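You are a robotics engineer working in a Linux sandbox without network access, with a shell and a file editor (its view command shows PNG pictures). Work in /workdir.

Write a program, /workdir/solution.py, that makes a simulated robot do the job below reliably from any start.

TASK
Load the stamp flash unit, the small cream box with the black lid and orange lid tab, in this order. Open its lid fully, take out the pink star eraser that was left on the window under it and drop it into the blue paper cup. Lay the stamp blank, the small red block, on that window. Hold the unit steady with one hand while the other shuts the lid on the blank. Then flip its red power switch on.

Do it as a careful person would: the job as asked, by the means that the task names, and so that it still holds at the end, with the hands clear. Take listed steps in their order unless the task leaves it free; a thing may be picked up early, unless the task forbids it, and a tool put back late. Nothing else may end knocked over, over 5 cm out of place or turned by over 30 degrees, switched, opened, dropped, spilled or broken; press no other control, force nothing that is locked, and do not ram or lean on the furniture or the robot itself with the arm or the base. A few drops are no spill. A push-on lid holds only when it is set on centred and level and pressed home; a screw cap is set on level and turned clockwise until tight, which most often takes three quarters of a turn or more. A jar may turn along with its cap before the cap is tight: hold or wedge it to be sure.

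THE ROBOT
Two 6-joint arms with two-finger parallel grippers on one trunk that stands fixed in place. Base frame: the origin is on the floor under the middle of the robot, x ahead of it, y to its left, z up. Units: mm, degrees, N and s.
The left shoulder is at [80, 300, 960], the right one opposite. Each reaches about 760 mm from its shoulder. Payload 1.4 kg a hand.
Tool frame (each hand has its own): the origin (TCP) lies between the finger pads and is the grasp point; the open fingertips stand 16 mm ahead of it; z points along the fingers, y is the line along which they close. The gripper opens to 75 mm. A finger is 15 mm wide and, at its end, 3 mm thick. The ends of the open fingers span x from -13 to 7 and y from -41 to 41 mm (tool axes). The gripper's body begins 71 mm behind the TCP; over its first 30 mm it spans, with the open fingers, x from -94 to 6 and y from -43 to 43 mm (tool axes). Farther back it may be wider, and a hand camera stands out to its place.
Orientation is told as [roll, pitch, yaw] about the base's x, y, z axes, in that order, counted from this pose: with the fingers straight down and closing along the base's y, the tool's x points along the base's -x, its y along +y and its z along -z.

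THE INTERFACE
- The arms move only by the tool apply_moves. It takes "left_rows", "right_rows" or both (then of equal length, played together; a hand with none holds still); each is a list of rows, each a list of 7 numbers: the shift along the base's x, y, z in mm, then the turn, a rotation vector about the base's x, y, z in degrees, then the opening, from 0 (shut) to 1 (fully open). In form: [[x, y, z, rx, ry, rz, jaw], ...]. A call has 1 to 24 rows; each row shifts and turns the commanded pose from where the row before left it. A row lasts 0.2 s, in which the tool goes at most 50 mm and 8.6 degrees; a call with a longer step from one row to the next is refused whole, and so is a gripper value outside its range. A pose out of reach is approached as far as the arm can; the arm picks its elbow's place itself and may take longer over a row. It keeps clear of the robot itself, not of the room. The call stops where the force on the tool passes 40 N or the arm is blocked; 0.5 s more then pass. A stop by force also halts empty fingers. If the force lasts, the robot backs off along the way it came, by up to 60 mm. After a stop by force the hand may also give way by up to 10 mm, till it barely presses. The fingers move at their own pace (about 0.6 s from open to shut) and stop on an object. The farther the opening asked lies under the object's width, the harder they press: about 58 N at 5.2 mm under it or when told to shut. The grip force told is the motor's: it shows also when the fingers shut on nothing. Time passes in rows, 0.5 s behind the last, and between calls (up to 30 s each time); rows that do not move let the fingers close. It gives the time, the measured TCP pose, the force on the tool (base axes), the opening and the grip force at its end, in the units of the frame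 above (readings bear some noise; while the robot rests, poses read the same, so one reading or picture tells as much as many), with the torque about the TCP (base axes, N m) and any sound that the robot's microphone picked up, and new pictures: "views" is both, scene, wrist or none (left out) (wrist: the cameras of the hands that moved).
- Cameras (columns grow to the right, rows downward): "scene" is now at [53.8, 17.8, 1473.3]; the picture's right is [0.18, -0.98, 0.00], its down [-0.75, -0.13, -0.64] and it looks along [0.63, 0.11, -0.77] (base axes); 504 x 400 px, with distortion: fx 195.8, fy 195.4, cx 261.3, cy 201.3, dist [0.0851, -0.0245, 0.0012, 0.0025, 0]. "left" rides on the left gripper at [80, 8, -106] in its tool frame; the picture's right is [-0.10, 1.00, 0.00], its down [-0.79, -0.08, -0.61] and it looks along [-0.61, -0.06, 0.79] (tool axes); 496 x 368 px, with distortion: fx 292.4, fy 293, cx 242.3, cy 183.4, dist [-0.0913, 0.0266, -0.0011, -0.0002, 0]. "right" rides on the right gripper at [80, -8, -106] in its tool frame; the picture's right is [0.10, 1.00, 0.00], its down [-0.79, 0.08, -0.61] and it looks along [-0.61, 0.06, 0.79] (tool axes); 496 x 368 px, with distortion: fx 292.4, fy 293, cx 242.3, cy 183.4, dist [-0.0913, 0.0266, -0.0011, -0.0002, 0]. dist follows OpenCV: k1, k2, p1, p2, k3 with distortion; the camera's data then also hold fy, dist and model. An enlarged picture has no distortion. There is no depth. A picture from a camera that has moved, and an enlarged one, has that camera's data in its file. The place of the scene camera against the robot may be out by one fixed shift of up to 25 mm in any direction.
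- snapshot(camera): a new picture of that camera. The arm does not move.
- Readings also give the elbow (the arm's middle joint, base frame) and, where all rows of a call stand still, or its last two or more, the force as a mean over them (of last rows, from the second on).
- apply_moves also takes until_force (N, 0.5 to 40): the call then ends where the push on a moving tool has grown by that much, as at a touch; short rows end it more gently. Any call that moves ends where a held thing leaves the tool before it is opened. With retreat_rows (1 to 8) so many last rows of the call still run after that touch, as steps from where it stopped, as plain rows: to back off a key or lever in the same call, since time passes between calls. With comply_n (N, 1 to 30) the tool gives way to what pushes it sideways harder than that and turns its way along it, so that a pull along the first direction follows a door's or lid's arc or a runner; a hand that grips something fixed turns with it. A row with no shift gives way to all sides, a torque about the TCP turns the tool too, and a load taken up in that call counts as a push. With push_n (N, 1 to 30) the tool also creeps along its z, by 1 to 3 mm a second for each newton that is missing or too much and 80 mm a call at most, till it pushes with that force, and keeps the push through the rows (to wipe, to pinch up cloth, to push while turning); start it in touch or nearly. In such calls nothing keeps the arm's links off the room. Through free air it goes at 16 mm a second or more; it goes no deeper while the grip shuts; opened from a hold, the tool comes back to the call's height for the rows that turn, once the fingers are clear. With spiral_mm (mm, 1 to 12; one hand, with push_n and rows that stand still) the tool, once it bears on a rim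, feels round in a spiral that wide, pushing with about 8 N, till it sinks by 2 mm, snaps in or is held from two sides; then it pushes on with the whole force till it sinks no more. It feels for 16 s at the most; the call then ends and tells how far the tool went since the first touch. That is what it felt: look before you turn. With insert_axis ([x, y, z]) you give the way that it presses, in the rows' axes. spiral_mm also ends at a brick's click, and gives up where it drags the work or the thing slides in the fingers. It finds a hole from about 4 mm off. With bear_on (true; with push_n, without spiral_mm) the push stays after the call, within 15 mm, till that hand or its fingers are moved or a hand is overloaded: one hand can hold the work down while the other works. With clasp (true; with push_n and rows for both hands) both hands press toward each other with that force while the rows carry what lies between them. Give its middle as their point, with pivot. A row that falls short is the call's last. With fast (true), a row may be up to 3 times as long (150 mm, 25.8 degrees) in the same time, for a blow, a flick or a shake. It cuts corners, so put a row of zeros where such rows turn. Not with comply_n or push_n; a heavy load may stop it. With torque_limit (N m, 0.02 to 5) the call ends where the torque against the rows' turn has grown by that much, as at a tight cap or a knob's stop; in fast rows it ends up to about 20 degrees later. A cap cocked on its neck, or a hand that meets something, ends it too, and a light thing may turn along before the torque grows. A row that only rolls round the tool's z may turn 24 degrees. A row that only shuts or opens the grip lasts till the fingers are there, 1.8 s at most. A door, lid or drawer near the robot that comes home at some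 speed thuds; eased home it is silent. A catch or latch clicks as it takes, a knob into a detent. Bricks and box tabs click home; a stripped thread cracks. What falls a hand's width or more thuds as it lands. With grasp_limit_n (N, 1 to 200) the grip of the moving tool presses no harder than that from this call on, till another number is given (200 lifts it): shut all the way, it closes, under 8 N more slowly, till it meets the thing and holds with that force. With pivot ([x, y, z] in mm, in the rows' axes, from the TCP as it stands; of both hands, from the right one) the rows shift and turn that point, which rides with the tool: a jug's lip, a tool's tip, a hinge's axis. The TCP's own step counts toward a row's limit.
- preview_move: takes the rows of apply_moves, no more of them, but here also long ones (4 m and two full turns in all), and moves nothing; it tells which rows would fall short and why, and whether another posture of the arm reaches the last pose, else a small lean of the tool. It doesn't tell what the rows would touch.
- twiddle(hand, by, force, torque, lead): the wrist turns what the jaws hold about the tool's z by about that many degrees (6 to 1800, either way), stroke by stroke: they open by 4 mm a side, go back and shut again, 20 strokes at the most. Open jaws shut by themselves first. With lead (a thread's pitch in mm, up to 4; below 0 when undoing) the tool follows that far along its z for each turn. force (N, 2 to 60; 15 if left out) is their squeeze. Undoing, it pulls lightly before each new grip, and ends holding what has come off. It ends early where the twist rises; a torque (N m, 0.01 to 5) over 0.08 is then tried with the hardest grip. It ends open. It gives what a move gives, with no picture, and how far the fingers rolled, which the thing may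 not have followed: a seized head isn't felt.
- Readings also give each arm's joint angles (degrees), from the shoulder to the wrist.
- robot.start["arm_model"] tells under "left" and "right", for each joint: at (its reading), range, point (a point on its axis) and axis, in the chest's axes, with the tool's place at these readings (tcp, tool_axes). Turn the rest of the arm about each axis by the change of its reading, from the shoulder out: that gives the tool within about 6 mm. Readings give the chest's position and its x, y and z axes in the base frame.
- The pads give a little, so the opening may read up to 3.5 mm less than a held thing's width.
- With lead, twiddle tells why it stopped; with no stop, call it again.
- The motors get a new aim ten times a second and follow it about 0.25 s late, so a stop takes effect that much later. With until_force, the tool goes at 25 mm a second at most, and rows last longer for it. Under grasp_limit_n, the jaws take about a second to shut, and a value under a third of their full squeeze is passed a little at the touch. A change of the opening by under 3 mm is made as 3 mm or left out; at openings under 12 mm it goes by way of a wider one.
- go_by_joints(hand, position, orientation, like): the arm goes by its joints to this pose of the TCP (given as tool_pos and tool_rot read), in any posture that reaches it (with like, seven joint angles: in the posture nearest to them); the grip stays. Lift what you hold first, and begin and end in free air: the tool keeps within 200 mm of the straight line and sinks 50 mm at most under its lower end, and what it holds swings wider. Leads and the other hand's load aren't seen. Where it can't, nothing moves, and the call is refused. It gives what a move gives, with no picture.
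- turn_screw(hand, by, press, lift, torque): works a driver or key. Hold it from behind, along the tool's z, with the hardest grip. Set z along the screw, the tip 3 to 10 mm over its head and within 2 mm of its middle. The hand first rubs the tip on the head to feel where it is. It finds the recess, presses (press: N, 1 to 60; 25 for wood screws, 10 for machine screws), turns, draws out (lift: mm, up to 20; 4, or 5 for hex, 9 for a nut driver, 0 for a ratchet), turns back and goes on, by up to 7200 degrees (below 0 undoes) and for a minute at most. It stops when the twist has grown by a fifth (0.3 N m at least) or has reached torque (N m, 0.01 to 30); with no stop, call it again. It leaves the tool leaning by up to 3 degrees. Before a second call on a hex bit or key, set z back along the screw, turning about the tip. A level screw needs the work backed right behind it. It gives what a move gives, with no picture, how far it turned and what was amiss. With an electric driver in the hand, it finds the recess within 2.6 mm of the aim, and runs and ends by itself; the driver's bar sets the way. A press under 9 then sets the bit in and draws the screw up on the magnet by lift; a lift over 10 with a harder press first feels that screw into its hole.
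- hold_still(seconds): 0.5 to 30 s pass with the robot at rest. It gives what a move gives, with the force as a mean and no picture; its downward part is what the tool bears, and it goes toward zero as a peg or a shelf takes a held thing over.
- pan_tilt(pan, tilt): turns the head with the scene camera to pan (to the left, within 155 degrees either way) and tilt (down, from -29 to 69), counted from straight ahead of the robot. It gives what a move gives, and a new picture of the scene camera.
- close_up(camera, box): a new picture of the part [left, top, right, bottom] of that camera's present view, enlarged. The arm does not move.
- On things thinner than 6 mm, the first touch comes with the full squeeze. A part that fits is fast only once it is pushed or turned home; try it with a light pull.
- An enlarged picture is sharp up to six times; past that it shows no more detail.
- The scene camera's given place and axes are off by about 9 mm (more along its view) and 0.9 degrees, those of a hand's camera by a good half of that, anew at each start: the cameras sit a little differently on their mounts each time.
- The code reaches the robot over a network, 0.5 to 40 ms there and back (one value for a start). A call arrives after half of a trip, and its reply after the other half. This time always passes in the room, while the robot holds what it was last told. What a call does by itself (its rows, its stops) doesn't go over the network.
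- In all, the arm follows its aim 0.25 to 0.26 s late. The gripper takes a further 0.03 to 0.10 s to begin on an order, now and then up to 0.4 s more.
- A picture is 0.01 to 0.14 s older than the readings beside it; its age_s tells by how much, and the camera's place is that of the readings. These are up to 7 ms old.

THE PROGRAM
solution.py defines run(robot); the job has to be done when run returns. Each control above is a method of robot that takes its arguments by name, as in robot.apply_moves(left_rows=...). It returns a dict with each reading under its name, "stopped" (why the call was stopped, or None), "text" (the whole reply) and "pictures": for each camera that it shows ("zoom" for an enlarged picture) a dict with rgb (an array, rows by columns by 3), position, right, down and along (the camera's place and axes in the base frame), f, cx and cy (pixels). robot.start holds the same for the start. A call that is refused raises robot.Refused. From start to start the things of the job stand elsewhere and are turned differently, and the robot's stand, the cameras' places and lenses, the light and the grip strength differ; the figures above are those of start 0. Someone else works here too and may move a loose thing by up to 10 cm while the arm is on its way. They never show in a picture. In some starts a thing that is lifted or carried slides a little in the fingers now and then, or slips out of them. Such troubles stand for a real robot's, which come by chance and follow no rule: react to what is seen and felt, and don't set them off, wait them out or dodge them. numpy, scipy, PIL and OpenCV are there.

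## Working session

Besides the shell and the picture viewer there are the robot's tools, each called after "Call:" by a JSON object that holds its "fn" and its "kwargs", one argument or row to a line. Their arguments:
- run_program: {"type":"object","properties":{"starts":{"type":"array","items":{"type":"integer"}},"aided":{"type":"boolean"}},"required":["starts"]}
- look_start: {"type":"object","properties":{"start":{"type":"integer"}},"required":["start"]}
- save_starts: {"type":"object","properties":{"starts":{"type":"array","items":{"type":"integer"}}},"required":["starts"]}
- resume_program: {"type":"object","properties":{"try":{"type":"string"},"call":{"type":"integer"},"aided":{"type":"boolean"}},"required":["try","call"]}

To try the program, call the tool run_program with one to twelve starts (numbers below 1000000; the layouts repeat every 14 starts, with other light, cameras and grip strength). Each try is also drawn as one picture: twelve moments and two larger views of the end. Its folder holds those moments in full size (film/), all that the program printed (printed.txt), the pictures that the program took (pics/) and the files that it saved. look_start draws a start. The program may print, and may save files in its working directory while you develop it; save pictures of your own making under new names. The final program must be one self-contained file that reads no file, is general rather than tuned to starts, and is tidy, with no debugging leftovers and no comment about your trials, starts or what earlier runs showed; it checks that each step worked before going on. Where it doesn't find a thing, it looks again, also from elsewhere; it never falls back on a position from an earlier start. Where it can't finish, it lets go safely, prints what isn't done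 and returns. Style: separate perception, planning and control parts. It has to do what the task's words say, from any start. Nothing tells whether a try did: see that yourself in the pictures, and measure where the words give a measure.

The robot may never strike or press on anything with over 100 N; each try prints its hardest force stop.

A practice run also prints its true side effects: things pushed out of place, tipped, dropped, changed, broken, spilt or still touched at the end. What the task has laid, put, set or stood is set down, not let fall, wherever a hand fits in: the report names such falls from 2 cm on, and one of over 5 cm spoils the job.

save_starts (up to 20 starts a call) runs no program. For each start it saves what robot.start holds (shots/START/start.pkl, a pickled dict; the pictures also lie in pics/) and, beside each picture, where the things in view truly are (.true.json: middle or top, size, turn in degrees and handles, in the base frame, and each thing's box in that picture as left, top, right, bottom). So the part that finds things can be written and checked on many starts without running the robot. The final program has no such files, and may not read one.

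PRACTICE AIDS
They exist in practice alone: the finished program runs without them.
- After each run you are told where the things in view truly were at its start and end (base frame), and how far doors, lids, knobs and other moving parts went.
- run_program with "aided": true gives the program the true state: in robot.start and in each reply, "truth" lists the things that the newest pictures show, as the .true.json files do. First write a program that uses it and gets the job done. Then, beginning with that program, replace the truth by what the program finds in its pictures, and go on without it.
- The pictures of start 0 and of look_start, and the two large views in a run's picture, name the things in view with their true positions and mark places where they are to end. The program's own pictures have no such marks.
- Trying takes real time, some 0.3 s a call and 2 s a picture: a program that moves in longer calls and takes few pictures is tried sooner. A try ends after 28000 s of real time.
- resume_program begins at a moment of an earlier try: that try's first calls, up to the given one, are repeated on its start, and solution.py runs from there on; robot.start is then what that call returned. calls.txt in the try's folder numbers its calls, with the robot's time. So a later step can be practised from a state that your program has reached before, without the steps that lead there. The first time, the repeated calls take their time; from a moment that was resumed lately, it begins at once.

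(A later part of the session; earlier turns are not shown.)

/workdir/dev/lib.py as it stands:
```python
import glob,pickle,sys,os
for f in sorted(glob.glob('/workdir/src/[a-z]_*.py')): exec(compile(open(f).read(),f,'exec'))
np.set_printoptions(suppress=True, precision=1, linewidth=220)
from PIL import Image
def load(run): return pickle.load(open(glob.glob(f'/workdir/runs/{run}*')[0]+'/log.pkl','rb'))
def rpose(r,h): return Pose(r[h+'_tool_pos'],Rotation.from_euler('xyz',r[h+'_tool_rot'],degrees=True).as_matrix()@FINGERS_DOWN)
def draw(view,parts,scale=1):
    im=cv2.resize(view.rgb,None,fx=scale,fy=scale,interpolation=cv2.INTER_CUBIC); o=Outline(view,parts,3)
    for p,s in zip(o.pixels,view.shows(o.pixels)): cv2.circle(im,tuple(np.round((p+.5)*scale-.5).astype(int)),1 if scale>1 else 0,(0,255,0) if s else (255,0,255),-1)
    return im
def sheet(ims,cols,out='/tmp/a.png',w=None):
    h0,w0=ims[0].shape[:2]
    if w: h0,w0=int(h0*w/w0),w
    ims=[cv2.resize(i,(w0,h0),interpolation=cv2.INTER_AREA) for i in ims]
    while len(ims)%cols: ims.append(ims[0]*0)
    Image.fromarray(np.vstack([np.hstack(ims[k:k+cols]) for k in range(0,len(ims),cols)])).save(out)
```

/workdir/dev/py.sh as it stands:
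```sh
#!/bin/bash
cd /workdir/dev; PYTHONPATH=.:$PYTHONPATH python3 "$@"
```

```bash
cd /workdir; ls src; cat src/i_*.py
```

```text
a_geometry.py
b_shapes.py
c_fitting.py
d_finding.py
f_arm.py
g_planning.py
h_control.py
i_job.py


# ======================================================================================================
# Control: the steps of the job
# ======================================================================================================

ATTEMPTS = 5
HOLD_FORCE, FLIP_FORCE = 8.0, 25.0
LEAD_FORCE = 0.28  # N for each degree by which the command runs ahead of the lid


class Job:
    """Each step begins by looking at how things stand, so that it can be tried again after a mishap."""

    def __init__(self, robot):
        self.rig, self.bench, self.attempt = Rig(robot), Bench(), 0
        self.head, self.hands = Head(self.rig), [Hand(self.rig, side) for side in SIDES]

    # ---- getting about

    def travel(self, hand, goal):
        hand.travel(goal, self.bench.obstacles(but=hand.load) if self.bench.unit else [])

    def park(self, hand):
        if not hand.parked:
            side = SIDES[hand.side]
            self.travel(hand, Pose((360, side * 400, 1080), pointing(side * 18, 45)))
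            hand.set_gap(FULL_GAP)
            hand.parked = True

    def clear_hands(self):
        """Puts back what a hand still holds, draws the hands away from what they touch, and parks them."""
        for hand in self.hands:
            if hand.load:
                self.set_down(hand, hand.taken_from)
            if self.bench.unit and clearance(hand.hull(), hand.pose, self.bench.obstacles()) < 8:
                hand.slide(hand.pose)
                hand.let_go(min(hand.gap + 8, FULL_GAP))
                hand.slide(drawn_back(hand.pose, 55))
            self.park(hand)

    # ---- looking

    def look_round(self, search):
        """Tries the search with the head as it is, then turned other ways."""
        for aim in sorted(Head.AIMS, key=lambda other: other != self.head.aim):
            if aim != self.head.aim:
                self.head.turn_to(aim)
                if self.bench.unit:
                    self.head.align(self.bench)
            if search():
                return True
        return False

    def check_unit(self):
        """Parks the hands and sees where the unit stands, and how far its lid is open."""
        bench, before = self.bench, self.bench.unit
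        self.clear_hands()
        angles = (bench.lid, 0, LID_OPEN, *range(12, 90, 15))
        if not self.look_round(lambda: fit_unit(self.head.enlarge(before.at(Z * 110), 280), bench, angles)):
            raise Trouble("lost sight of the unit")
        if norm(bench.unit.p - before.p) > 5:
            for hand in self.hands:
                hand.doubt_bias()

    def switch_is_on(self):
        self.check_unit()
        if not self.look_round(lambda: fit_lever(self.head.enlarge(self.bench.unit.at(SWITCH), 70), self.bench)):
            raise Trouble("the switch is not seen")
        return self.bench.lever > LEVER_ON - 5

    def seen(self, thing):
        return locate(thing, self.bench, self.head.look(), self.head.enlarge)

    def seen_by(self, hand, thing):
        view = hand.in_room(hand.look())
        return locate(thing, self.bench, view, lambda point, radius: view)

    def find(self, thing):
        """Looks for a loose thing with the head, then with each hand's camera from above the bench."""
        if self.look_round(lambda: self.seen(thing)):
            return
        for hand in self.hands:
            self.orient(hand)
            beside = self.bench.unit.p + [-70, SIDES[hand.side] * 170, 0]
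            self.travel(hand, plan_peek(hand, self.bench, beside, 60, 50))
            found = self.seen_by(hand, thing)
            self.park(hand)
            if found:
                return
        raise Trouble(f"the {thing.name} was not found")

    def sight(self, hand, thing=None):
        """Lets the hand find its true pose, the lid's angle and the thing's place from its own camera."""
        bench, view = self.bench, hand.look()
        if hand.load:
            hand.hold = fit_hold(view, hand.load, hand.hold)
        others = [part for part in bench.loose(but=thing) if not hand.load or hand.load.name not in part.name]

        def parts(x):
            return bench.fixture(bench.lid + x[0]) + blinds(others) + (thing.parts(x[1:]) if thing else [])

        def matches(fit):
            return (thing.share(fit) if thing else max(fit.share(), fit.share(*BOLD_PARTS) - 0.1)) > 0.55

        x = hand.fix(view, parts, [1.5, 4, 4, 4], matches)
        if x is not None:
            bench.lid = bench.lid + x[0]
            if thing:
                thing.place = thing.shifted(x[1:])
        return x is not None

    def confirm(self, hand, name, thing=None):
        """Sights the unit or the thing, if need be from a second place."""
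        if not self.sight(hand, thing):
            pose = hand.pose_at(hand.aim)
            hand.slide(hover(pose, 18))
            if not self.sight(hand, thing):
                raise Trouble(f"the {hand.side} hand does not see the {name} where it was")
            hand.slide(pose)

    def orient(self, hand):
        """Shows the hand the unit from a safe distance."""
        self.travel(hand, plan_outlook(hand, self.bench))
        if not self.sight(hand):
            hand.doubt_bias()
            self.confirm(hand, "unit")

    # ---- loose things

    def take(self, thing, grasp):
        """Picks the thing up. The grasp is planned anew once the hand knows its true pose."""
        hand = grasp.hand
        self.orient(hand)
        grasp = plan_grasp([hand], self.bench, thing, grasp.release.p, grasp.pitch)
        approach = thing.place.inverse() @ grasp.pose
        thing.tried.append(grasp.pose)
        hand.opening = grasp.opening
        self.travel(hand, hover(grasp.pose))
        for height in (60, 28):
            hand.settle(hover(thing.place @ approach, height), 4)
            self.confirm(hand, thing.name, thing)
        hand.settle((thing.place @ approach).moved(Z * 6))
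        hand.slide(thing.place @ approach, 5)
        hand.set_gap(0)
        if not 0.6 * grasp.width < hand.gap < grasp.width + 6:
            raise Trouble(f"the fingers did not close on the {thing.name}")
        hand.note_load(thing)
        thing.tried.clear()
        hand.expect_no(hand.slide(hover(hand.pose_at(hand.aim), 30)))
        return grasp

    def set_down(self, hand, release):
        """Lowers the held thing until it touches, and lets go."""
        pose = release_pose(hand, release)
        eye_height = (pose @ hand.mount).p[2] - release.p[2]
        self.travel(hand, hover(pose, max(30, 50 - eye_height)))
        self.sight(hand)
        pose = release_pose(hand, release)
        hand.settle(pose.moved(Z * 8), 2)
        hand.slide(pose.moved(Z * -8), 4)
        hand.load.place = Pose(release.p)
        hand.let_go(open_gap(hand.gap))
        hand.slide(hover(pose, 45))

    def move(self, thing, grasp):
        """Carries the thing as planned, and sees how it lies then."""
        self.set_down(grasp.hand, self.take(thing, grasp).release)
        self.clear_hands()
        self.find(thing)

    def drop_in_cup(self, hand, tilt):
        """Lets the held thing go just above the cup's rim, once the hand's camera has seen the cup under it."""
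        cup = self.bench.cup
        for _ in range(4):
            pose = drop_pose(hand, self.bench, tilt)
            self.travel(hand, hover(pose, np.interp(tilt_of(pose), (45, 70), (45, 22))))
            if self.sight(hand, cup):
                hand.settle(drop_pose(hand, self.bench, tilt), 3)
                if self.sight(hand, cup) and norm(hand.load_middle()[:2] - cup.place.p[:2]) < 8:
                    hand.load.place = None
                    hand.let_go(open_gap(hand.gap))
                    hand.slide(hand.pose_at(hand.aim).moved(Z * 30))
                    return
            elif not (self.seen(cup) or self.seen_by(hand, cup)):
                break
        raise Trouble("the cup is no longer where it was")

    def eraser_is_in_cup(self):
        """Looks into the cup with the head and, if that shows nothing, with a hand from above."""
        cup = self.bench.cup
        self.find(cup)
        if pink_in_cup(self.head.enlarge(cup.place.at(Z * 50), 110), cup):
            return True
        hand = nearest_hand(self.hands, cup.place.p)
        self.travel(hand, plan_peek(hand, self.bench, cup.place.at(Z * 30), 70, 64, 58))
        view, seen_cup = hand.in_room(hand.look()), copy.copy(cup)
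        fit_thing(view, self.bench, seen_cup, cup.place.p)
        self.park(hand)
        return pink_in_cup(view, seen_cup)

    def blank_is_under_lid(self):
        """Both hands look through the gap under the shut lid; from two sides, a shift in any direction shows."""
        for hand in self.hands:
            self.travel(hand, plan_peek(hand, self.bench, self.bench.unit.at(WINDOW + Z * 12), 3))
            seen = blank_in_gap(hand.in_room(hand.look()), self.bench)
            self.park(hand)
            if not seen:
                return False
        return True

    # ---- the lid

    def fork_lid(self, hand, edge):
        """Slips the fingers astride the lid's side edge."""
        bench = self.bench
        hand.opening = loose_fork_gap(bench.lid)
        self.travel(hand, fork_pose(hand, bench.unit, edge, bench.lid, -40))
        if bench.lid < 15:
            self.confirm(hand, "lid")
        else:
            self.sight(hand)
        hand.settle(fork_pose(hand, bench.unit, edge, bench.lid, -12))
        hand.settle(fork_pose(hand, bench.unit, edge, bench.lid, FORK_DEPTH), 3)
        hand.set_gap(FORK_GAP)

    def swing_lid(self, hand, edge, goal, press, watch=lambda: None):
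        """Turns the lid to its end and presses it there. The command leads as far as the lid's resistance needs."""
        unit, way = self.bench.unit, 1 if goal else -1
        command, angle, lag = self.bench.lid, self.bench.lid, 0.0
        while way * (command - angle) < 18 / LEAD_FORCE:
            if way * (goal - angle) > 6:
                lag = max(way * (command - angle), 0)
            elif way * (command - goal) >= lag + press / LEAD_FORCE:
                break
            landing = not goal and 0 < angle < 17
            command = min(command - 7, -lag - 9) if landing else command + way * 7
            on_arc = np.clip(np.clip(command, angle - 18, angle + 18), -3, LID_OPEN + 4)
            force = lid_frame(unit, angle).R[:, 2] * (command - on_arc) * LEAD_FORCE
            hand.push(fork_pose(hand, unit, edge, on_arc, FORK_DEPTH), force, 0.7 if landing else 8.0)
            angle = fork_angle(unit, hand.pose)
            watch()
        self.bench.lid = float(np.clip(angle - 2 * way, 0, LID_OPEN))

    def unfork_lid(self, hand, edge):
        bench = self.bench
        hand.slide(fork_pose(hand, bench.unit, edge, bench.lid, FORK_DEPTH), 12)
        hand.set_gap(loose_fork_gap(bench.lid))
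        hand.settle(fork_pose(hand, bench.unit, edge, bench.lid, FORK_DEPTH), 3)
        hand.slide(fork_pose(hand, bench.unit, edge, bench.lid, -40))

    def bear_down(self, hand, pose):
        """Keeps the shut fingers pressed on the unit's top."""
        if hand.read("ft_force")[2] < HOLD_FORCE / 4:
            hand.anchor(np.zeros(6))
            hand.expect_no(hand.push(pose, -Z * HOLD_FORCE, 8.0))
        if norm(hand.pose.p - pose.p) > 14:
            raise Trouble("the holding hand is not on the unit")

    # ---- the steps

    def survey(self):
        """Moves the hands out of the way, finds the unit, the cup and the blank, and shows each hand the unit."""
        for hand in self.hands:
            if hand.pose.p[2] < BENCH_HEIGHT + 80:
                hand.slide(hand.pose.moved(Z * 85), 30)
            self.park(hand)
            hand.calibrate_mount()

        def unit_found():
            self.bench.unit = self.head.find_unit()
            return self.bench.unit is not None

        if not self.look_round(unit_found):
            raise Trouble("the unit was not found")
        self.bench.eraser.place = self.bench.unit @ Pose(WINDOW)
        self.find(self.bench.cup)
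        self.find(self.bench.blank)
        for hand in self.hands:
            self.orient(hand)
            self.park(hand)

    def open_lid(self):
        self.check_unit()
        if self.bench.lid < LID_OPEN - 2.5:
            hand, edge = plan_fork(self.hands, self.bench)
            self.orient(hand)
            self.fork_lid(hand, edge)
            self.swing_lid(hand, edge, LID_OPEN, 2 + 2 * self.attempt)
            self.unfork_lid(hand, edge)
            self.check_unit()
        if self.bench.lid < LID_OPEN - 2.5:
            raise Trouble(f"the lid is open by {self.bench.lid:.0f} degrees only")

    def bin_eraser(self):
        """Drops the eraser into the cup, by way of the unit's top if no one hand reaches both."""
        bench = self.bench
        self.open_lid()
        if self.attempt and not self.seen(bench.eraser) and self.eraser_is_in_cup():
            return
        self.find(bench.cup)
        self.find(bench.eraser)
        mouth, stopover = bench.cup.place.at(Z * (CUP_HEIGHT + 20)), bench.unit.at((-15, -55, UNIT_TOP))
        grasp = plan_carry(self.hands, bench, bench.eraser, mouth, stopover)
        if np.allclose(grasp.release.p, stopover):
            self.move(bench.eraser, grasp)
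            grasp = plan_grasp(self.hands, bench, bench.eraser, mouth)
        self.drop_in_cup(grasp.hand, tilt_of(self.take(bench.eraser, grasp).release))
        self.clear_hands()
        if not self.eraser_is_in_cup():
            raise Trouble("the eraser is not seen in the cup")

    def lay_blank(self):
        """Sets the blank down on the window. If it has fallen over, it is turned and tipped until it lies flat."""
        bench, blank = self.bench, self.bench.blank
        self.open_lid()
        self.find(blank)
        window, stopover = bench.unit.at(WINDOW), bench.unit.p + [-160, 200, 0]
        for _ in range(6):
            if not on_window(bench, blank):
                self.move(blank, plan_carry(self.hands, bench, blank, window, stopover, 0 if blank.upright else 90))
        if not on_window(bench, blank):
            raise Trouble("the blank does not lie flat on the window")

    def shut_lid(self):
        """One hand bears down on the unit's top for as long as the other swings the lid down and presses it home."""
        bench = self.bench
        if self.attempt:
            self.lay_blank()
        self.check_unit()
        hand, edge = plan_fork(self.hands, bench)
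        helper, = (other for other in self.hands if other is not hand)
        self.orient(hand)
        self.fork_lid(hand, edge)
        self.orient(helper)
        rest = plan_hold(helper, bench, hand, edge)
        self.travel(helper, hover(rest, 35))
        self.sight(helper)
        helper.set_gap(0)
        helper.settle(rest.moved(Z * 5), 2)
        helper.expect_no(helper.push(rest, -Z * HOLD_FORCE, 8.0))
        self.bear_down(helper, rest)
        if self.attempt < 2 and self.seen(bench.blank) and not on_window(bench, bench.blank):
            raise Trouble("the blank is no longer on the window")
        self.swing_lid(hand, edge, 0, 5 + 2 * self.attempt, lambda: self.bear_down(helper, rest))
        self.unfork_lid(hand, edge)
        helper.slide(hover(rest, 45), 12)
        self.check_unit()
        if bench.lid > 1.5:
            raise Trouble(f"the lid stands open by {bench.lid:.0f} degrees")
        if not self.blank_is_under_lid():
            raise Trouble("the blank is not seen under the lid where it was laid")

    def switch_on(self):
        """Squeezes the lever up between one finger under it and the other on the unit's top."""
        if self.switch_is_on():
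            return
        self.find(self.bench.cup)
        hand, pose = plan_flip(self.hands, self.bench)
        self.orient(hand)
        self.travel(hand, drawn_back(pose, 50))
        self.sight(hand)
        hand.settle(drawn_back(pose, 28), 3)
        self.confirm(hand, "switch")
        hand.settle(pose)
        up, clicks = pose.R[:, 1] * np.sign(pose.R[2, 1]), self.rig.clicks
        for gap in (60, 54, 48, 44, 40):
            if self.rig.clicks == clicks:
                hand.slide(pose.moved(up * (64 - gap) / 2))
                hand.set_gap(gap, FLIP_FORCE + 8 * self.attempt)
        hand.set_gap(FULL_GAP)
        hand.slide(drawn_back(pose.moved(up * 5), 50))
        if not self.switch_is_on():
            raise Trouble("the switch is still off")

    # ---- seeing the steps through

    def carry_out(self, step):
        for self.attempt in range(ATTEMPTS):
            try:
                return step()
            except Trouble as trouble:
                print(f"{step.__name__}: {trouble}")
                if self.attempt == ATTEMPTS - 1:
                    raise

    def give_up(self):
        try:
            self.carry_out(self.clear_hands)
        except Trouble:
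            print("The hands could not be parked.")


def run(robot):
    job = Job(robot)
    steps = [("find the things", job.survey), ("open the lid", job.open_lid),
             ("drop the eraser into the cup", job.bin_eraser), ("lay the blank on the window", job.lay_blank),
             ("shut the lid", job.shut_lid), ("switch the unit on", job.switch_on)]
    for index, (_, step) in enumerate(steps):
        try:
            job.carry_out(step)
        except Exception as error:
            print(f"Giving up ({error}). Not done: " + "; ".join(name for name, _ in steps[index:]))
            job.give_up()
            return
    print("Done: the eraser is in the cup, the blank lies under the shut lid, and the unit is on.")
```

```bash
cd /workdir; for d in runs/033_start5* runs/034_start5*; do echo $d: $(ls $d/pics/*.png | xargs -n1 basename | sed 's/.png//' | tr '\n' ' '); cat $d/printed.txt; done
```

```text
runs/033_start504: 000_left 000_right 000_scene 005_left 010_right 011_scene 012_scene 013_zoom 014_scene 015_zoom 016_scene 017_zoom 020_left 025_right 029_zoom 032_left 036_left 072_zoom 073_zoom 075_scene 076_zoom 077_scene 078_zoom 081_left 084_left 088_left 100_left 104_left 110_scene 111_zoom 112_zoom 113_zoom 114_scene 115_zoom 117_left 121_left 123_left 133_left 141_scene 142_zoom 143_zoom 145_left 148_left 155_right 157_right 163_scene 164_zoom 197_zoom 199_left 204_right 207_zoom 208_zoom 209_scene 210_zoom 212_right 214_right 217_right 234_zoom 235_zoom
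Done: the eraser is in the cup, the blank lies under the shut lid, and the unit is on.
runs/033_start505: 000_left 000_right 000_scene 005_left 010_right 011_scene 012_scene 013_zoom 014_scene 015_zoom 016_scene 017_zoom 020_left 025_right 029_zoom 032_left 035_left 075_zoom 076_zoom 077_scene 078_zoom 079_scene 080_zoom 083_right 088_right 090_right 102_right 105_right 111_scene 112_zoom 113_zoom 115_right 119_zoom 120_scene 121_zoom 123_left 127_left 130_left 140_left 149_scene 150_zoom 151_zoom 153_left 155_left 166_right 168_right 174_scene 175_zoom 208_zoom 210_left 215_right 218_zoom 219_zoom 220_scene 221_zoom 223_right 225_right 227_right 242_zoom 243_zoom
Done: the eraser is in the cup, the blank lies under the shut lid, and the unit is on.
runs/033_start506: 000_left 000_right 000_scene 005_left 010_right 011_scene 012_scene 013_zoom 014_scene 015_zoom 016_scene 017_zoom 020_left 025_right 029_zoom 032_left 035_left 070_zoom 071_zoom 072_scene 073_zoom 074_scene 075_zoom 078_right 081_right 084_right 096_right 099_right 105_scene 106_zoom 107_zoom 110_right 115_zoom 116_scene 117_zoom 119_left 123_left 125_left 133_left 143_scene 144_zoom 145_zoom 147_left 150_left 156_right 159_right 163_scene 164_zoom 197_zoom 199_left 204_right 207_zoom 208_zoom 209_scene 210_zoom 212_right 214_right 216_right 231_zoom 232_zoom
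Done: the eraser is in the cup, the blank lies under the shut lid, and the unit is on.
runs/033_start507: 000_left 000_right 000_scene 005_left 010_right 011_scene 012_scene 013_zoom 014_scene 015_zoom 016_scene 017_zoom 020_left 025_right 029_zoom 032_left 035_left 070_zoom 071_zoom 072_scene 073_zoom 074_scene 075_zoom 078_left 081_left 084_left 095_left 097_left 105_scene 106_zoom 107_zoom 110_right 115_zoom 116_scene 117_zoom 119_left 123_left 125_left 134_left 143_scene 144_zoom 145_zoom 147_left 149_left 156_right 159_right 166_scene 167_zoom 201_zoom 203_left 208_right 211_zoom 212_zoom 213_scene 214_zoom 216_right 218_right 220_right 238_zoom 239_zoom
Done: the eraser is in the cup, the blank lies under the shut lid, and the unit is on.
runs/033_start508: 000_left 000_right 000_scene 005_left 010_right 011_scene 012_scene 013_zoom 014_scene 015_zoom 016_scene 017_zoom 020_left 025_right 029_zoom 032_left 035_left 069_zoom 070_zoom 072_scene 073_zoom 074_scene 075_zoom 078_left 081_left 084_left 094_left 096_left 104_scene 105_zoom 106_zoom 109_right 114_zoom 115_scene 116_zoom 118_left 122_left 126_left 135_left 144_scene 145_zoom 146_zoom 148_left 150_left 161_right 163_right 170_scene 171_zoom 206_zoom 209_left 213_right 216_zoom 217_zoom 218_scene 219_zoom 221_right 223_right 225_right 242_zoom 243_zoom
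Done: the eraser is in the cup, the blank lies under the shut lid, and the unit is on.
runs/033_start509: 000_left 000_right 000_scene 005_left 010_right 011_scene 012_scene 013_zoom 014_scene 015_zoom 016_scene 017_zoom 020_left 025_right 029_zoom 032_left 035_left 073_zoom 074_zoom 075_scene 076_zoom 077_scene 078_zoom 080_right 085_right 088_right 098_right 100_right 106_scene 107_zoom 108_zoom 110_right 114_zoom 115_scene 116_zoom 118_left 122_left 124_left 136_left 148_scene 149_zoom 150_zoom 152_left 155_left 161_right 164_right 169_scene 170_zoom 203_zoom 205_left 210_right 213_zoom 214_zoom 215_scene 216_zoom 218_right 220_right 222_right 240_zoom 241_zoom
Done: the eraser is in the cup, the blank lies under the shut lid, and the unit is on.
runs/033_start510: 000_left 000_right 000_scene 005_left 010_right 011_scene 012_scene 013_zoom 014_scene 015_zoom 016_scene 017_zoom 020_left 025_right 029_zoom 032_left 035_left 069_zoom 070_zoom 071_scene 072_zoom 073_scene 074_zoom 076_right 082_right 086_right 095_right 097_right 103_scene 104_zoom 105_zoom 107_right 111_zoom 112_scene 113_zoom 115_right 119_right 121_right 133_right 142_scene 143_zoom 144_zoom 146_left 149_left 155_right 158_right 162_scene 163_zoom 197_zoom 200_left 204_right 207_zoom 208_zoom 209_scene 210_zoom 212_right 214_right 216_right 233_zoom 234_zoom
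Done: the eraser is in the cup, the blank lies under the shut lid, and the unit is on.
runs/034_start511: 000_left 000_right 000_scene 005_left 010_right 011_scene 012_scene 013_zoom 014_scene 015_zoom 016_scene 017_zoom 020_left 025_right 029_zoom 032_left 035_left 070_zoom 071_zoom 072_scene 073_zoom 074_scene 075_zoom 078_right 081_right 084_right 094_right 096_right 102_scene 103_zoom 104_zoom 107_right 112_zoom 113_scene 114_zoom 116_left 120_left 122_left 134_left 144_scene 145_zoom 146_zoom 148_left 151_left 157_right 160_right 166_scene 167_zoom 200_zoom 203_left 206_zoom 208_left 211_left 242_zoom 243_scene 244_zoom 246_right 249_right 252_right 261_right 272_scene 273_zoom 274_zoom 276_left 278_left 284_right 287_right 292_scene 293_zoom 324_zoom 326_left 331_right 334_zoom 335_zoom 336_scene 337_zoom 339_right 341_right 343_right 361_zoom 362_zoom
shut_lid: the blank is not seen under the lid where it was laid
Done: the eraser is in the cup, the blank lies under the shut lid, and the unit is on.
runs/034_start512: 000_left 000_right 000_scene 005_left 010_right 011_scene 012_scene 013_zoom 014_scene 015_zoom 016_scene 017_zoom 020_left 025_right 029_zoom 032_left 035_left 074_zoom 075_zoom 076_scene 077_zoom 078_scene 079_zoom 082_left 087_left 092_left 104_left 108_left 116_scene 117_zoom 118_zoom 121_right 126_zoom 127_scene 128_zoom 130_left 134_left 136_left 145_left 155_scene 156_zoom 157_zoom 159_left 161_left 168_right 171_right 176_scene 177_zoom 209_zoom 211_left 216_right 219_zoom 220_zoom 221_scene 222_zoom 224_right 226_right 228_right 245_zoom 246_zoom
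Done: the eraser is in the cup, the blank lies under the shut lid, and the unit is on.
runs/034_start513: 000_left 000_right 000_scene 005_left 010_right 011_scene 012_scene 013_zoom 014_scene 015_zoom 016_scene 017_zoom 020_left 025_right 028_zoom 031_left 034_left 069_zoom 070_zoom 071_scene 072_zoom 073_scene 074_zoom 077_right 082_right 087_right 099_right 102_right 108_scene 109_zoom 110_zoom 113_right 118_zoom 119_scene 120_zoom 122_left 126_left 128_left 139_left 150_scene 151_zoom 152_zoom 154_left 157_left 165_right 167_right 173_scene 174_zoom 208_zoom 210_left 214_zoom 216_left 218_left 258_zoom 259_scene 260_zoom 262_right 265_right 267_right 277_right 287_scene 288_zoom 289_zoom 291_left 293_left 302_right 304_right 308_scene 309_zoom 341_zoom 343_left 347_right 351_zoom 352_zoom 353_scene 354_zoom 356_right 358_right 360_right 376_zoom 377_zoom
shut_lid: the blank is not seen under the lid where it was laid
Done: the eraser is in the cup, the blank lies under the shut lid, and the unit is on.
runs/034_start514: 000_left 000_right 000_scene 005_left 010_right 011_scene 012_scene 013_zoom 014_scene 015_zoom 016_scene 017_zoom 020_left 025_right 029_zoom 032_left 035_left 071_zoom 072_zoom 073_scene 074_zoom 075_scene 076_zoom 079_right 082_right 085_right 097_right 100_right 106_scene 107_zoom 108_zoom 109_zoom 110_scene 111_zoom 113_right 117_right 119_right 131_right 140_scene 141_zoom 142_zoom 144_left 147_left 154_right 156_right 161_scene 162_zoom 196_zoom 199_left 202_zoom 204_left 207_left 238_zoom 239_scene 240_zoom 242_right 246_right 249_right 257_right 266_scene 267_zoom 268_zoom 270_left 272_left 280_right 282_right 287_scene 288_zoom 321_zoom 324_left 328_right 331_zoom 332_zoom 333_scene 334_zoom 336_right 338_right 341_right 356_zoom 357_zoom
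shut_lid: the blank is not seen under the lid where it was laid
Done: the eraser is in the cup, the blank lies under the shut lid, and the unit is on.
runs/034_start515: 000_left 000_right 000_scene 005_left 010_right 011_scene 012_scene 013_zoom 014_scene 015_zoom 016_scene 017_zoom 020_left 025_right 029_zoom 032_left 035_left 072_zoom 073_zoom 074_scene 075_zoom 076_scene 077_zoom 080_right 084_right 087_right 097_right 100_right 106_scene 107_zoom 108_zoom 111_right 116_zoom 117_scene 118_zoom 120_left 124_left 127_left 136_left 146_scene 147_zoom 148_zoom 150_left 153_left 160_right 162_right 168_scene 169_zoom 201_zoom 203_left 208_right 211_zoom 212_zoom 213_scene 214_zoom 216_right 218_right 220_right 237_zoom 238_zoom
Done: the eraser is in the cup, the blank lies under the shut lid, and the unit is on.
runs/034_start516: 000_left 000_right 000_scene 005_left 010_right 011_scene 012_scene 013_zoom 014_scene 015_zoom 016_scene 017_zoom 020_left 025_right 029_zoom 032_left 035_left 075_zoom 076_zoom 077_scene 078_zoom 079_scene 080_zoom 083_right 086_right 089_right 101_right 104_right 110_scene 111_zoom 112_zoom 114_right 118_zoom 119_scene 120_zoom 122_left 126_left 128_left 139_left 148_scene 149_zoom 150_zoom 152_left 155_left 161_right 164_right 169_scene 170_zoom 182_zoom 183_scene 184_zoom 186_left 189_left 192_left 203_left 212_scene 213_zoom 214_zoom 216_left 218_left 227_right 229_right 234_scene 235_zoom 267_zoom 269_left 273_right 277_zoom 278_zoom 279_scene 280_zoom 282_right 285_right 287_right 306_zoom 307_zoom
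shut_lid: the blank is no longer on the window
Done: the eraser is in the cup, the blank lies under the shut lid, and the unit is on.
runs/034_start517: 000_left 000_right 000_scene 005_left 010_right 011_scene 012_scene 013_zoom 014_scene 015_zoom 016_scene 017_zoom 020_left 025_right 029_zoom 031_left 034_left 072_zoom 073_zoom 074_scene 075_zoom 076_scene 077_zoom 080_right 083_right 086_right 101_zoom 102_scene 103_zoom 104_scene 105_zoom 106_scene 107_zoom 109_right 113_right 115_right 127_right 129_right 135_scene 136_zoom 137_zoom 140_right 145_zoom 146_scene 147_zoom 149_left 153_left 155_left 164_left 176_scene 177_zoom 178_zoom 180_left 182_left 189_right 191_right 197_scene 198_zoom 231_zoom 233_left 237_right 241_zoom 242_zoom 243_scene 244_zoom 246_right 248_right 251_right 267_zoom 268_zoom
bin_eraser: the fingers did not close on the eraser
Done: the eraser is in the cup, the blank lies under the shut lid, and the unit is on.
```

```bash
cd /workdir; cat > /tmp/x.py <<'E'
from lib import *
L={'033_start504':'112_zoom','033_start505':'115_right','033_start506':'110_right','033_start507':'110_right','033_start508':'109_right','033_start509':'110_right','033_start510':'107_right','034_start511':'107_right','034_start512':'121_right','034_start513':'113_right','034_start514':'108_zoom','034_start515':'111_right','034_start516':'114_right','034_start517':'140_right'}
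ims=[]
for r,p in L.items():
    im=np.array(Image.open(f'/workdir/runs/{r}/pics/{p}.png').convert('RGB'))
    im=cv2.resize(im,(400,300),interpolation=cv2.INTER_AREA)
    cv2.putText(im,r[-3:]+' '+p,(4,18),0,0.6,(255,255,0),2)
    ims.append(im)
sheet(ims,4)
E
dev/py.sh /tmp/x.py
```

```text
(no output)
```

View /tmp/a.png

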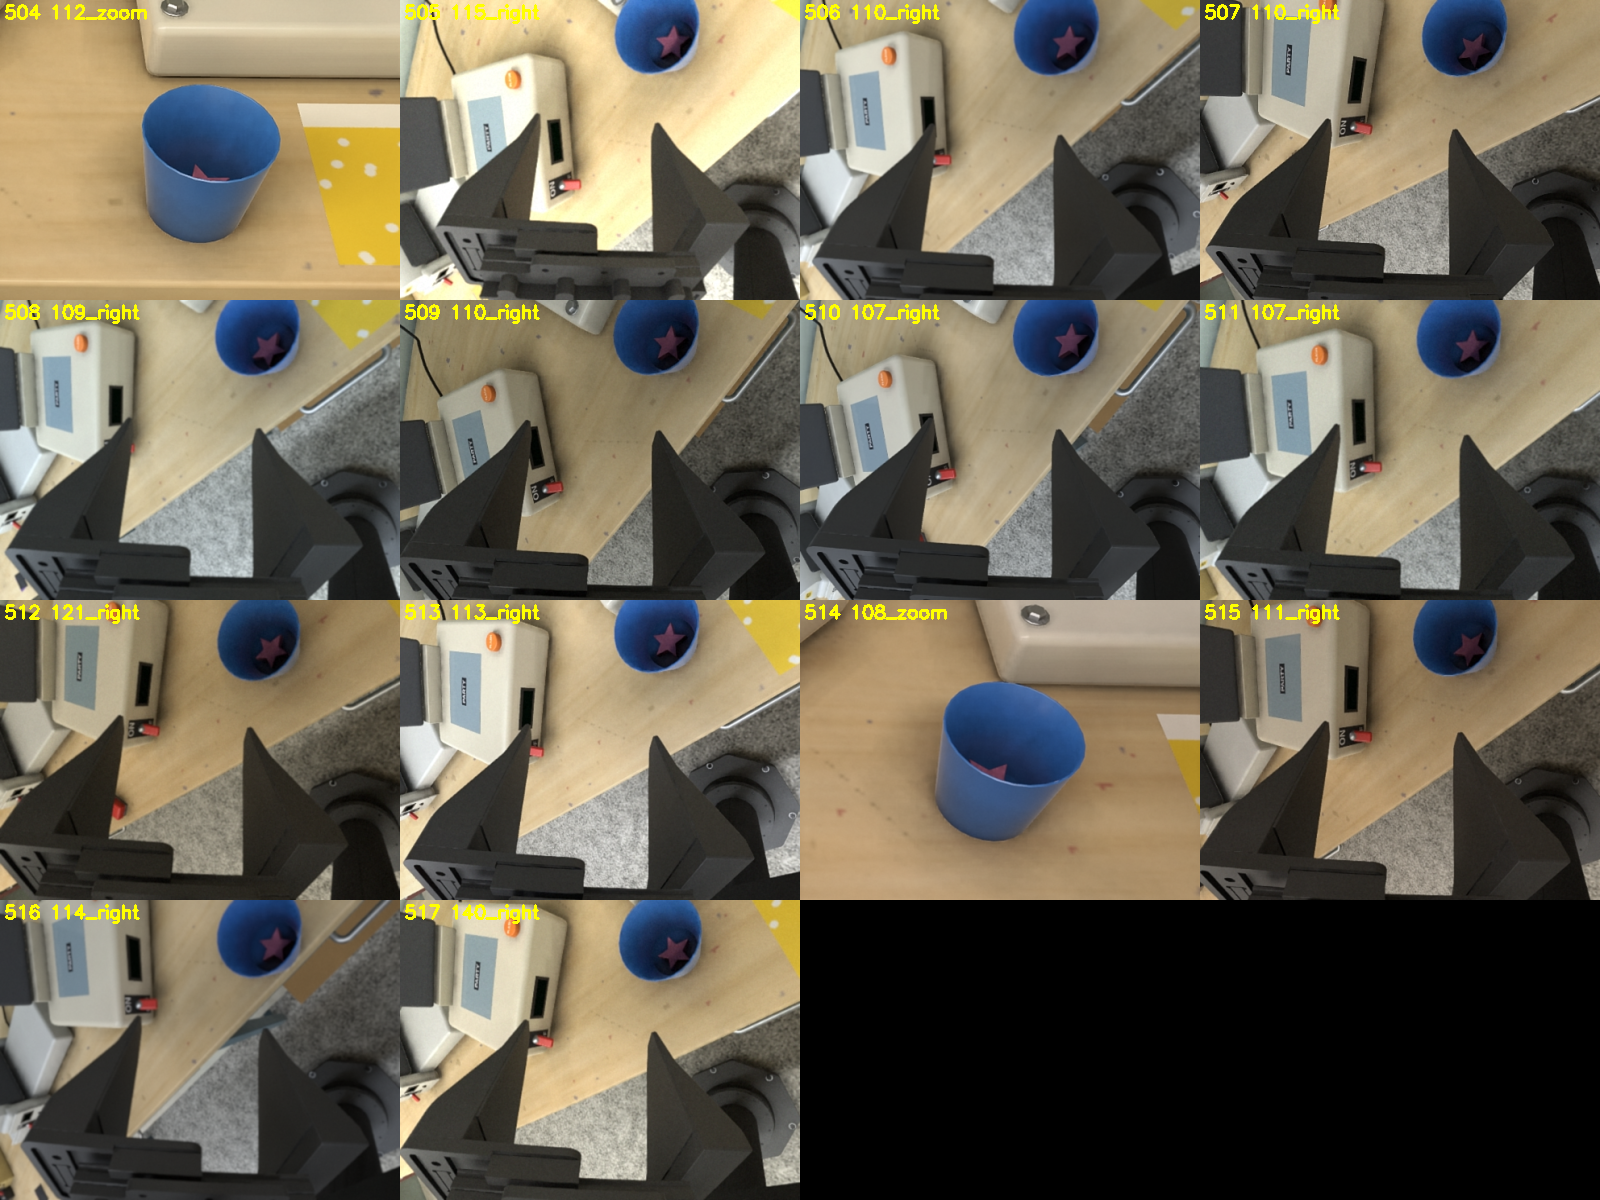

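```bash
cd /workdir; cat > /tmp/x.py <<'E'
from lib import *
L=[('034_start511',['145_zoom','167_zoom','203_left','244_zoom','273_zoom']),
('034_start513',['151_zoom','174_zoom','210_left','260_zoom','288_zoom']),
('034_start514',['141_zoom','162_zoom','199_left','240_zoom','267_zoom']),
('034_start516',['149_zoom','164_right','170_zoom','184_zoom','213_zoom'])]
ims=[]
for r,ps in L:
  for p in ps:
    im=np.array(Image.open(f'/workdir/runs/{r}/pics/{p}.png').convert('RGB'))
    im=cv2.resize(im,(380,290),interpolation=cv2.INTER_AREA)
    cv2.putText(im,r[-3:]+' '+p,(4,18),0,0.6,(255,255,0),2)
    ims.append(im)
sheet(ims,5)
E
dev/py.sh /tmp/x.py
```

```text
(no output)
```

View /tmp/a.png

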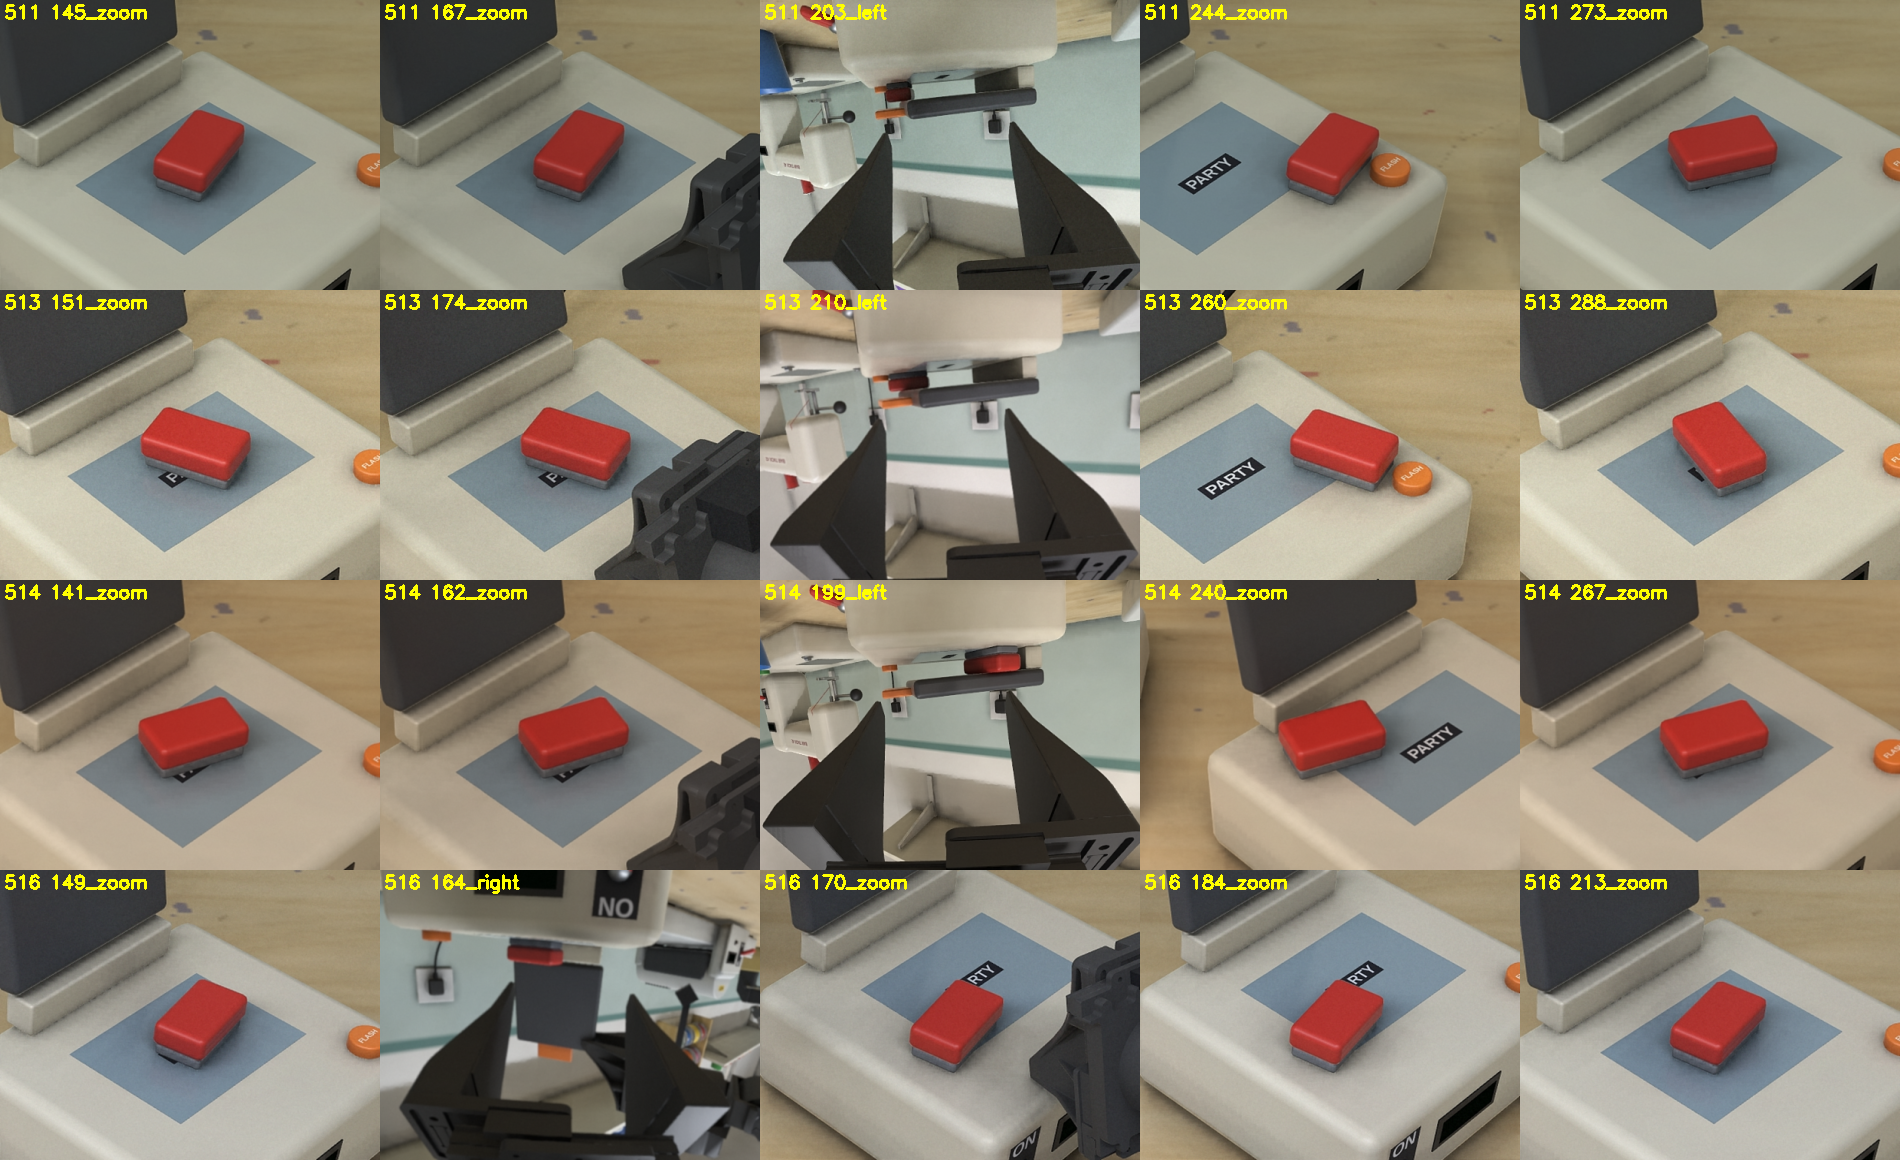

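```bash
cd /workdir; cat > /tmp/x.py <<'E'
from lib import *
L=[('034_start517',['077_zoom','083_right','086_right','103_zoom','107_zoom']),
('034_start517',['015_zoom','075_zoom','105_zoom','136_zoom','244_zoom']),
('034_start511',['015_zoom','073_zoom','096_right','103_zoom','337_zoom'])]
ims=[]
for r,ps in L:
  for p in ps:
    im=np.array(Image.open(f'/workdir/runs/{r}/pics/{p}.png').convert('RGB'))
    im=cv2.resize(im,(380,290),interpolation=cv2.INTER_AREA)
    cv2.putText(im,r[-3:]+' '+p,(4,18),0,0.6,(255,255,0),2)
    ims.append(im)
sheet(ims,5)
E
dev/py.sh /tmp/x.py; ls runs/034_start517/film
```

```text
00_0s.png
01_13s.png
02_43s.png
03_74s.png
04_94s.png
05_129s.png
06_142s.png
07_190s.png
08_235s.png
09_305s.png
10_360s.png
11_401s.png
```

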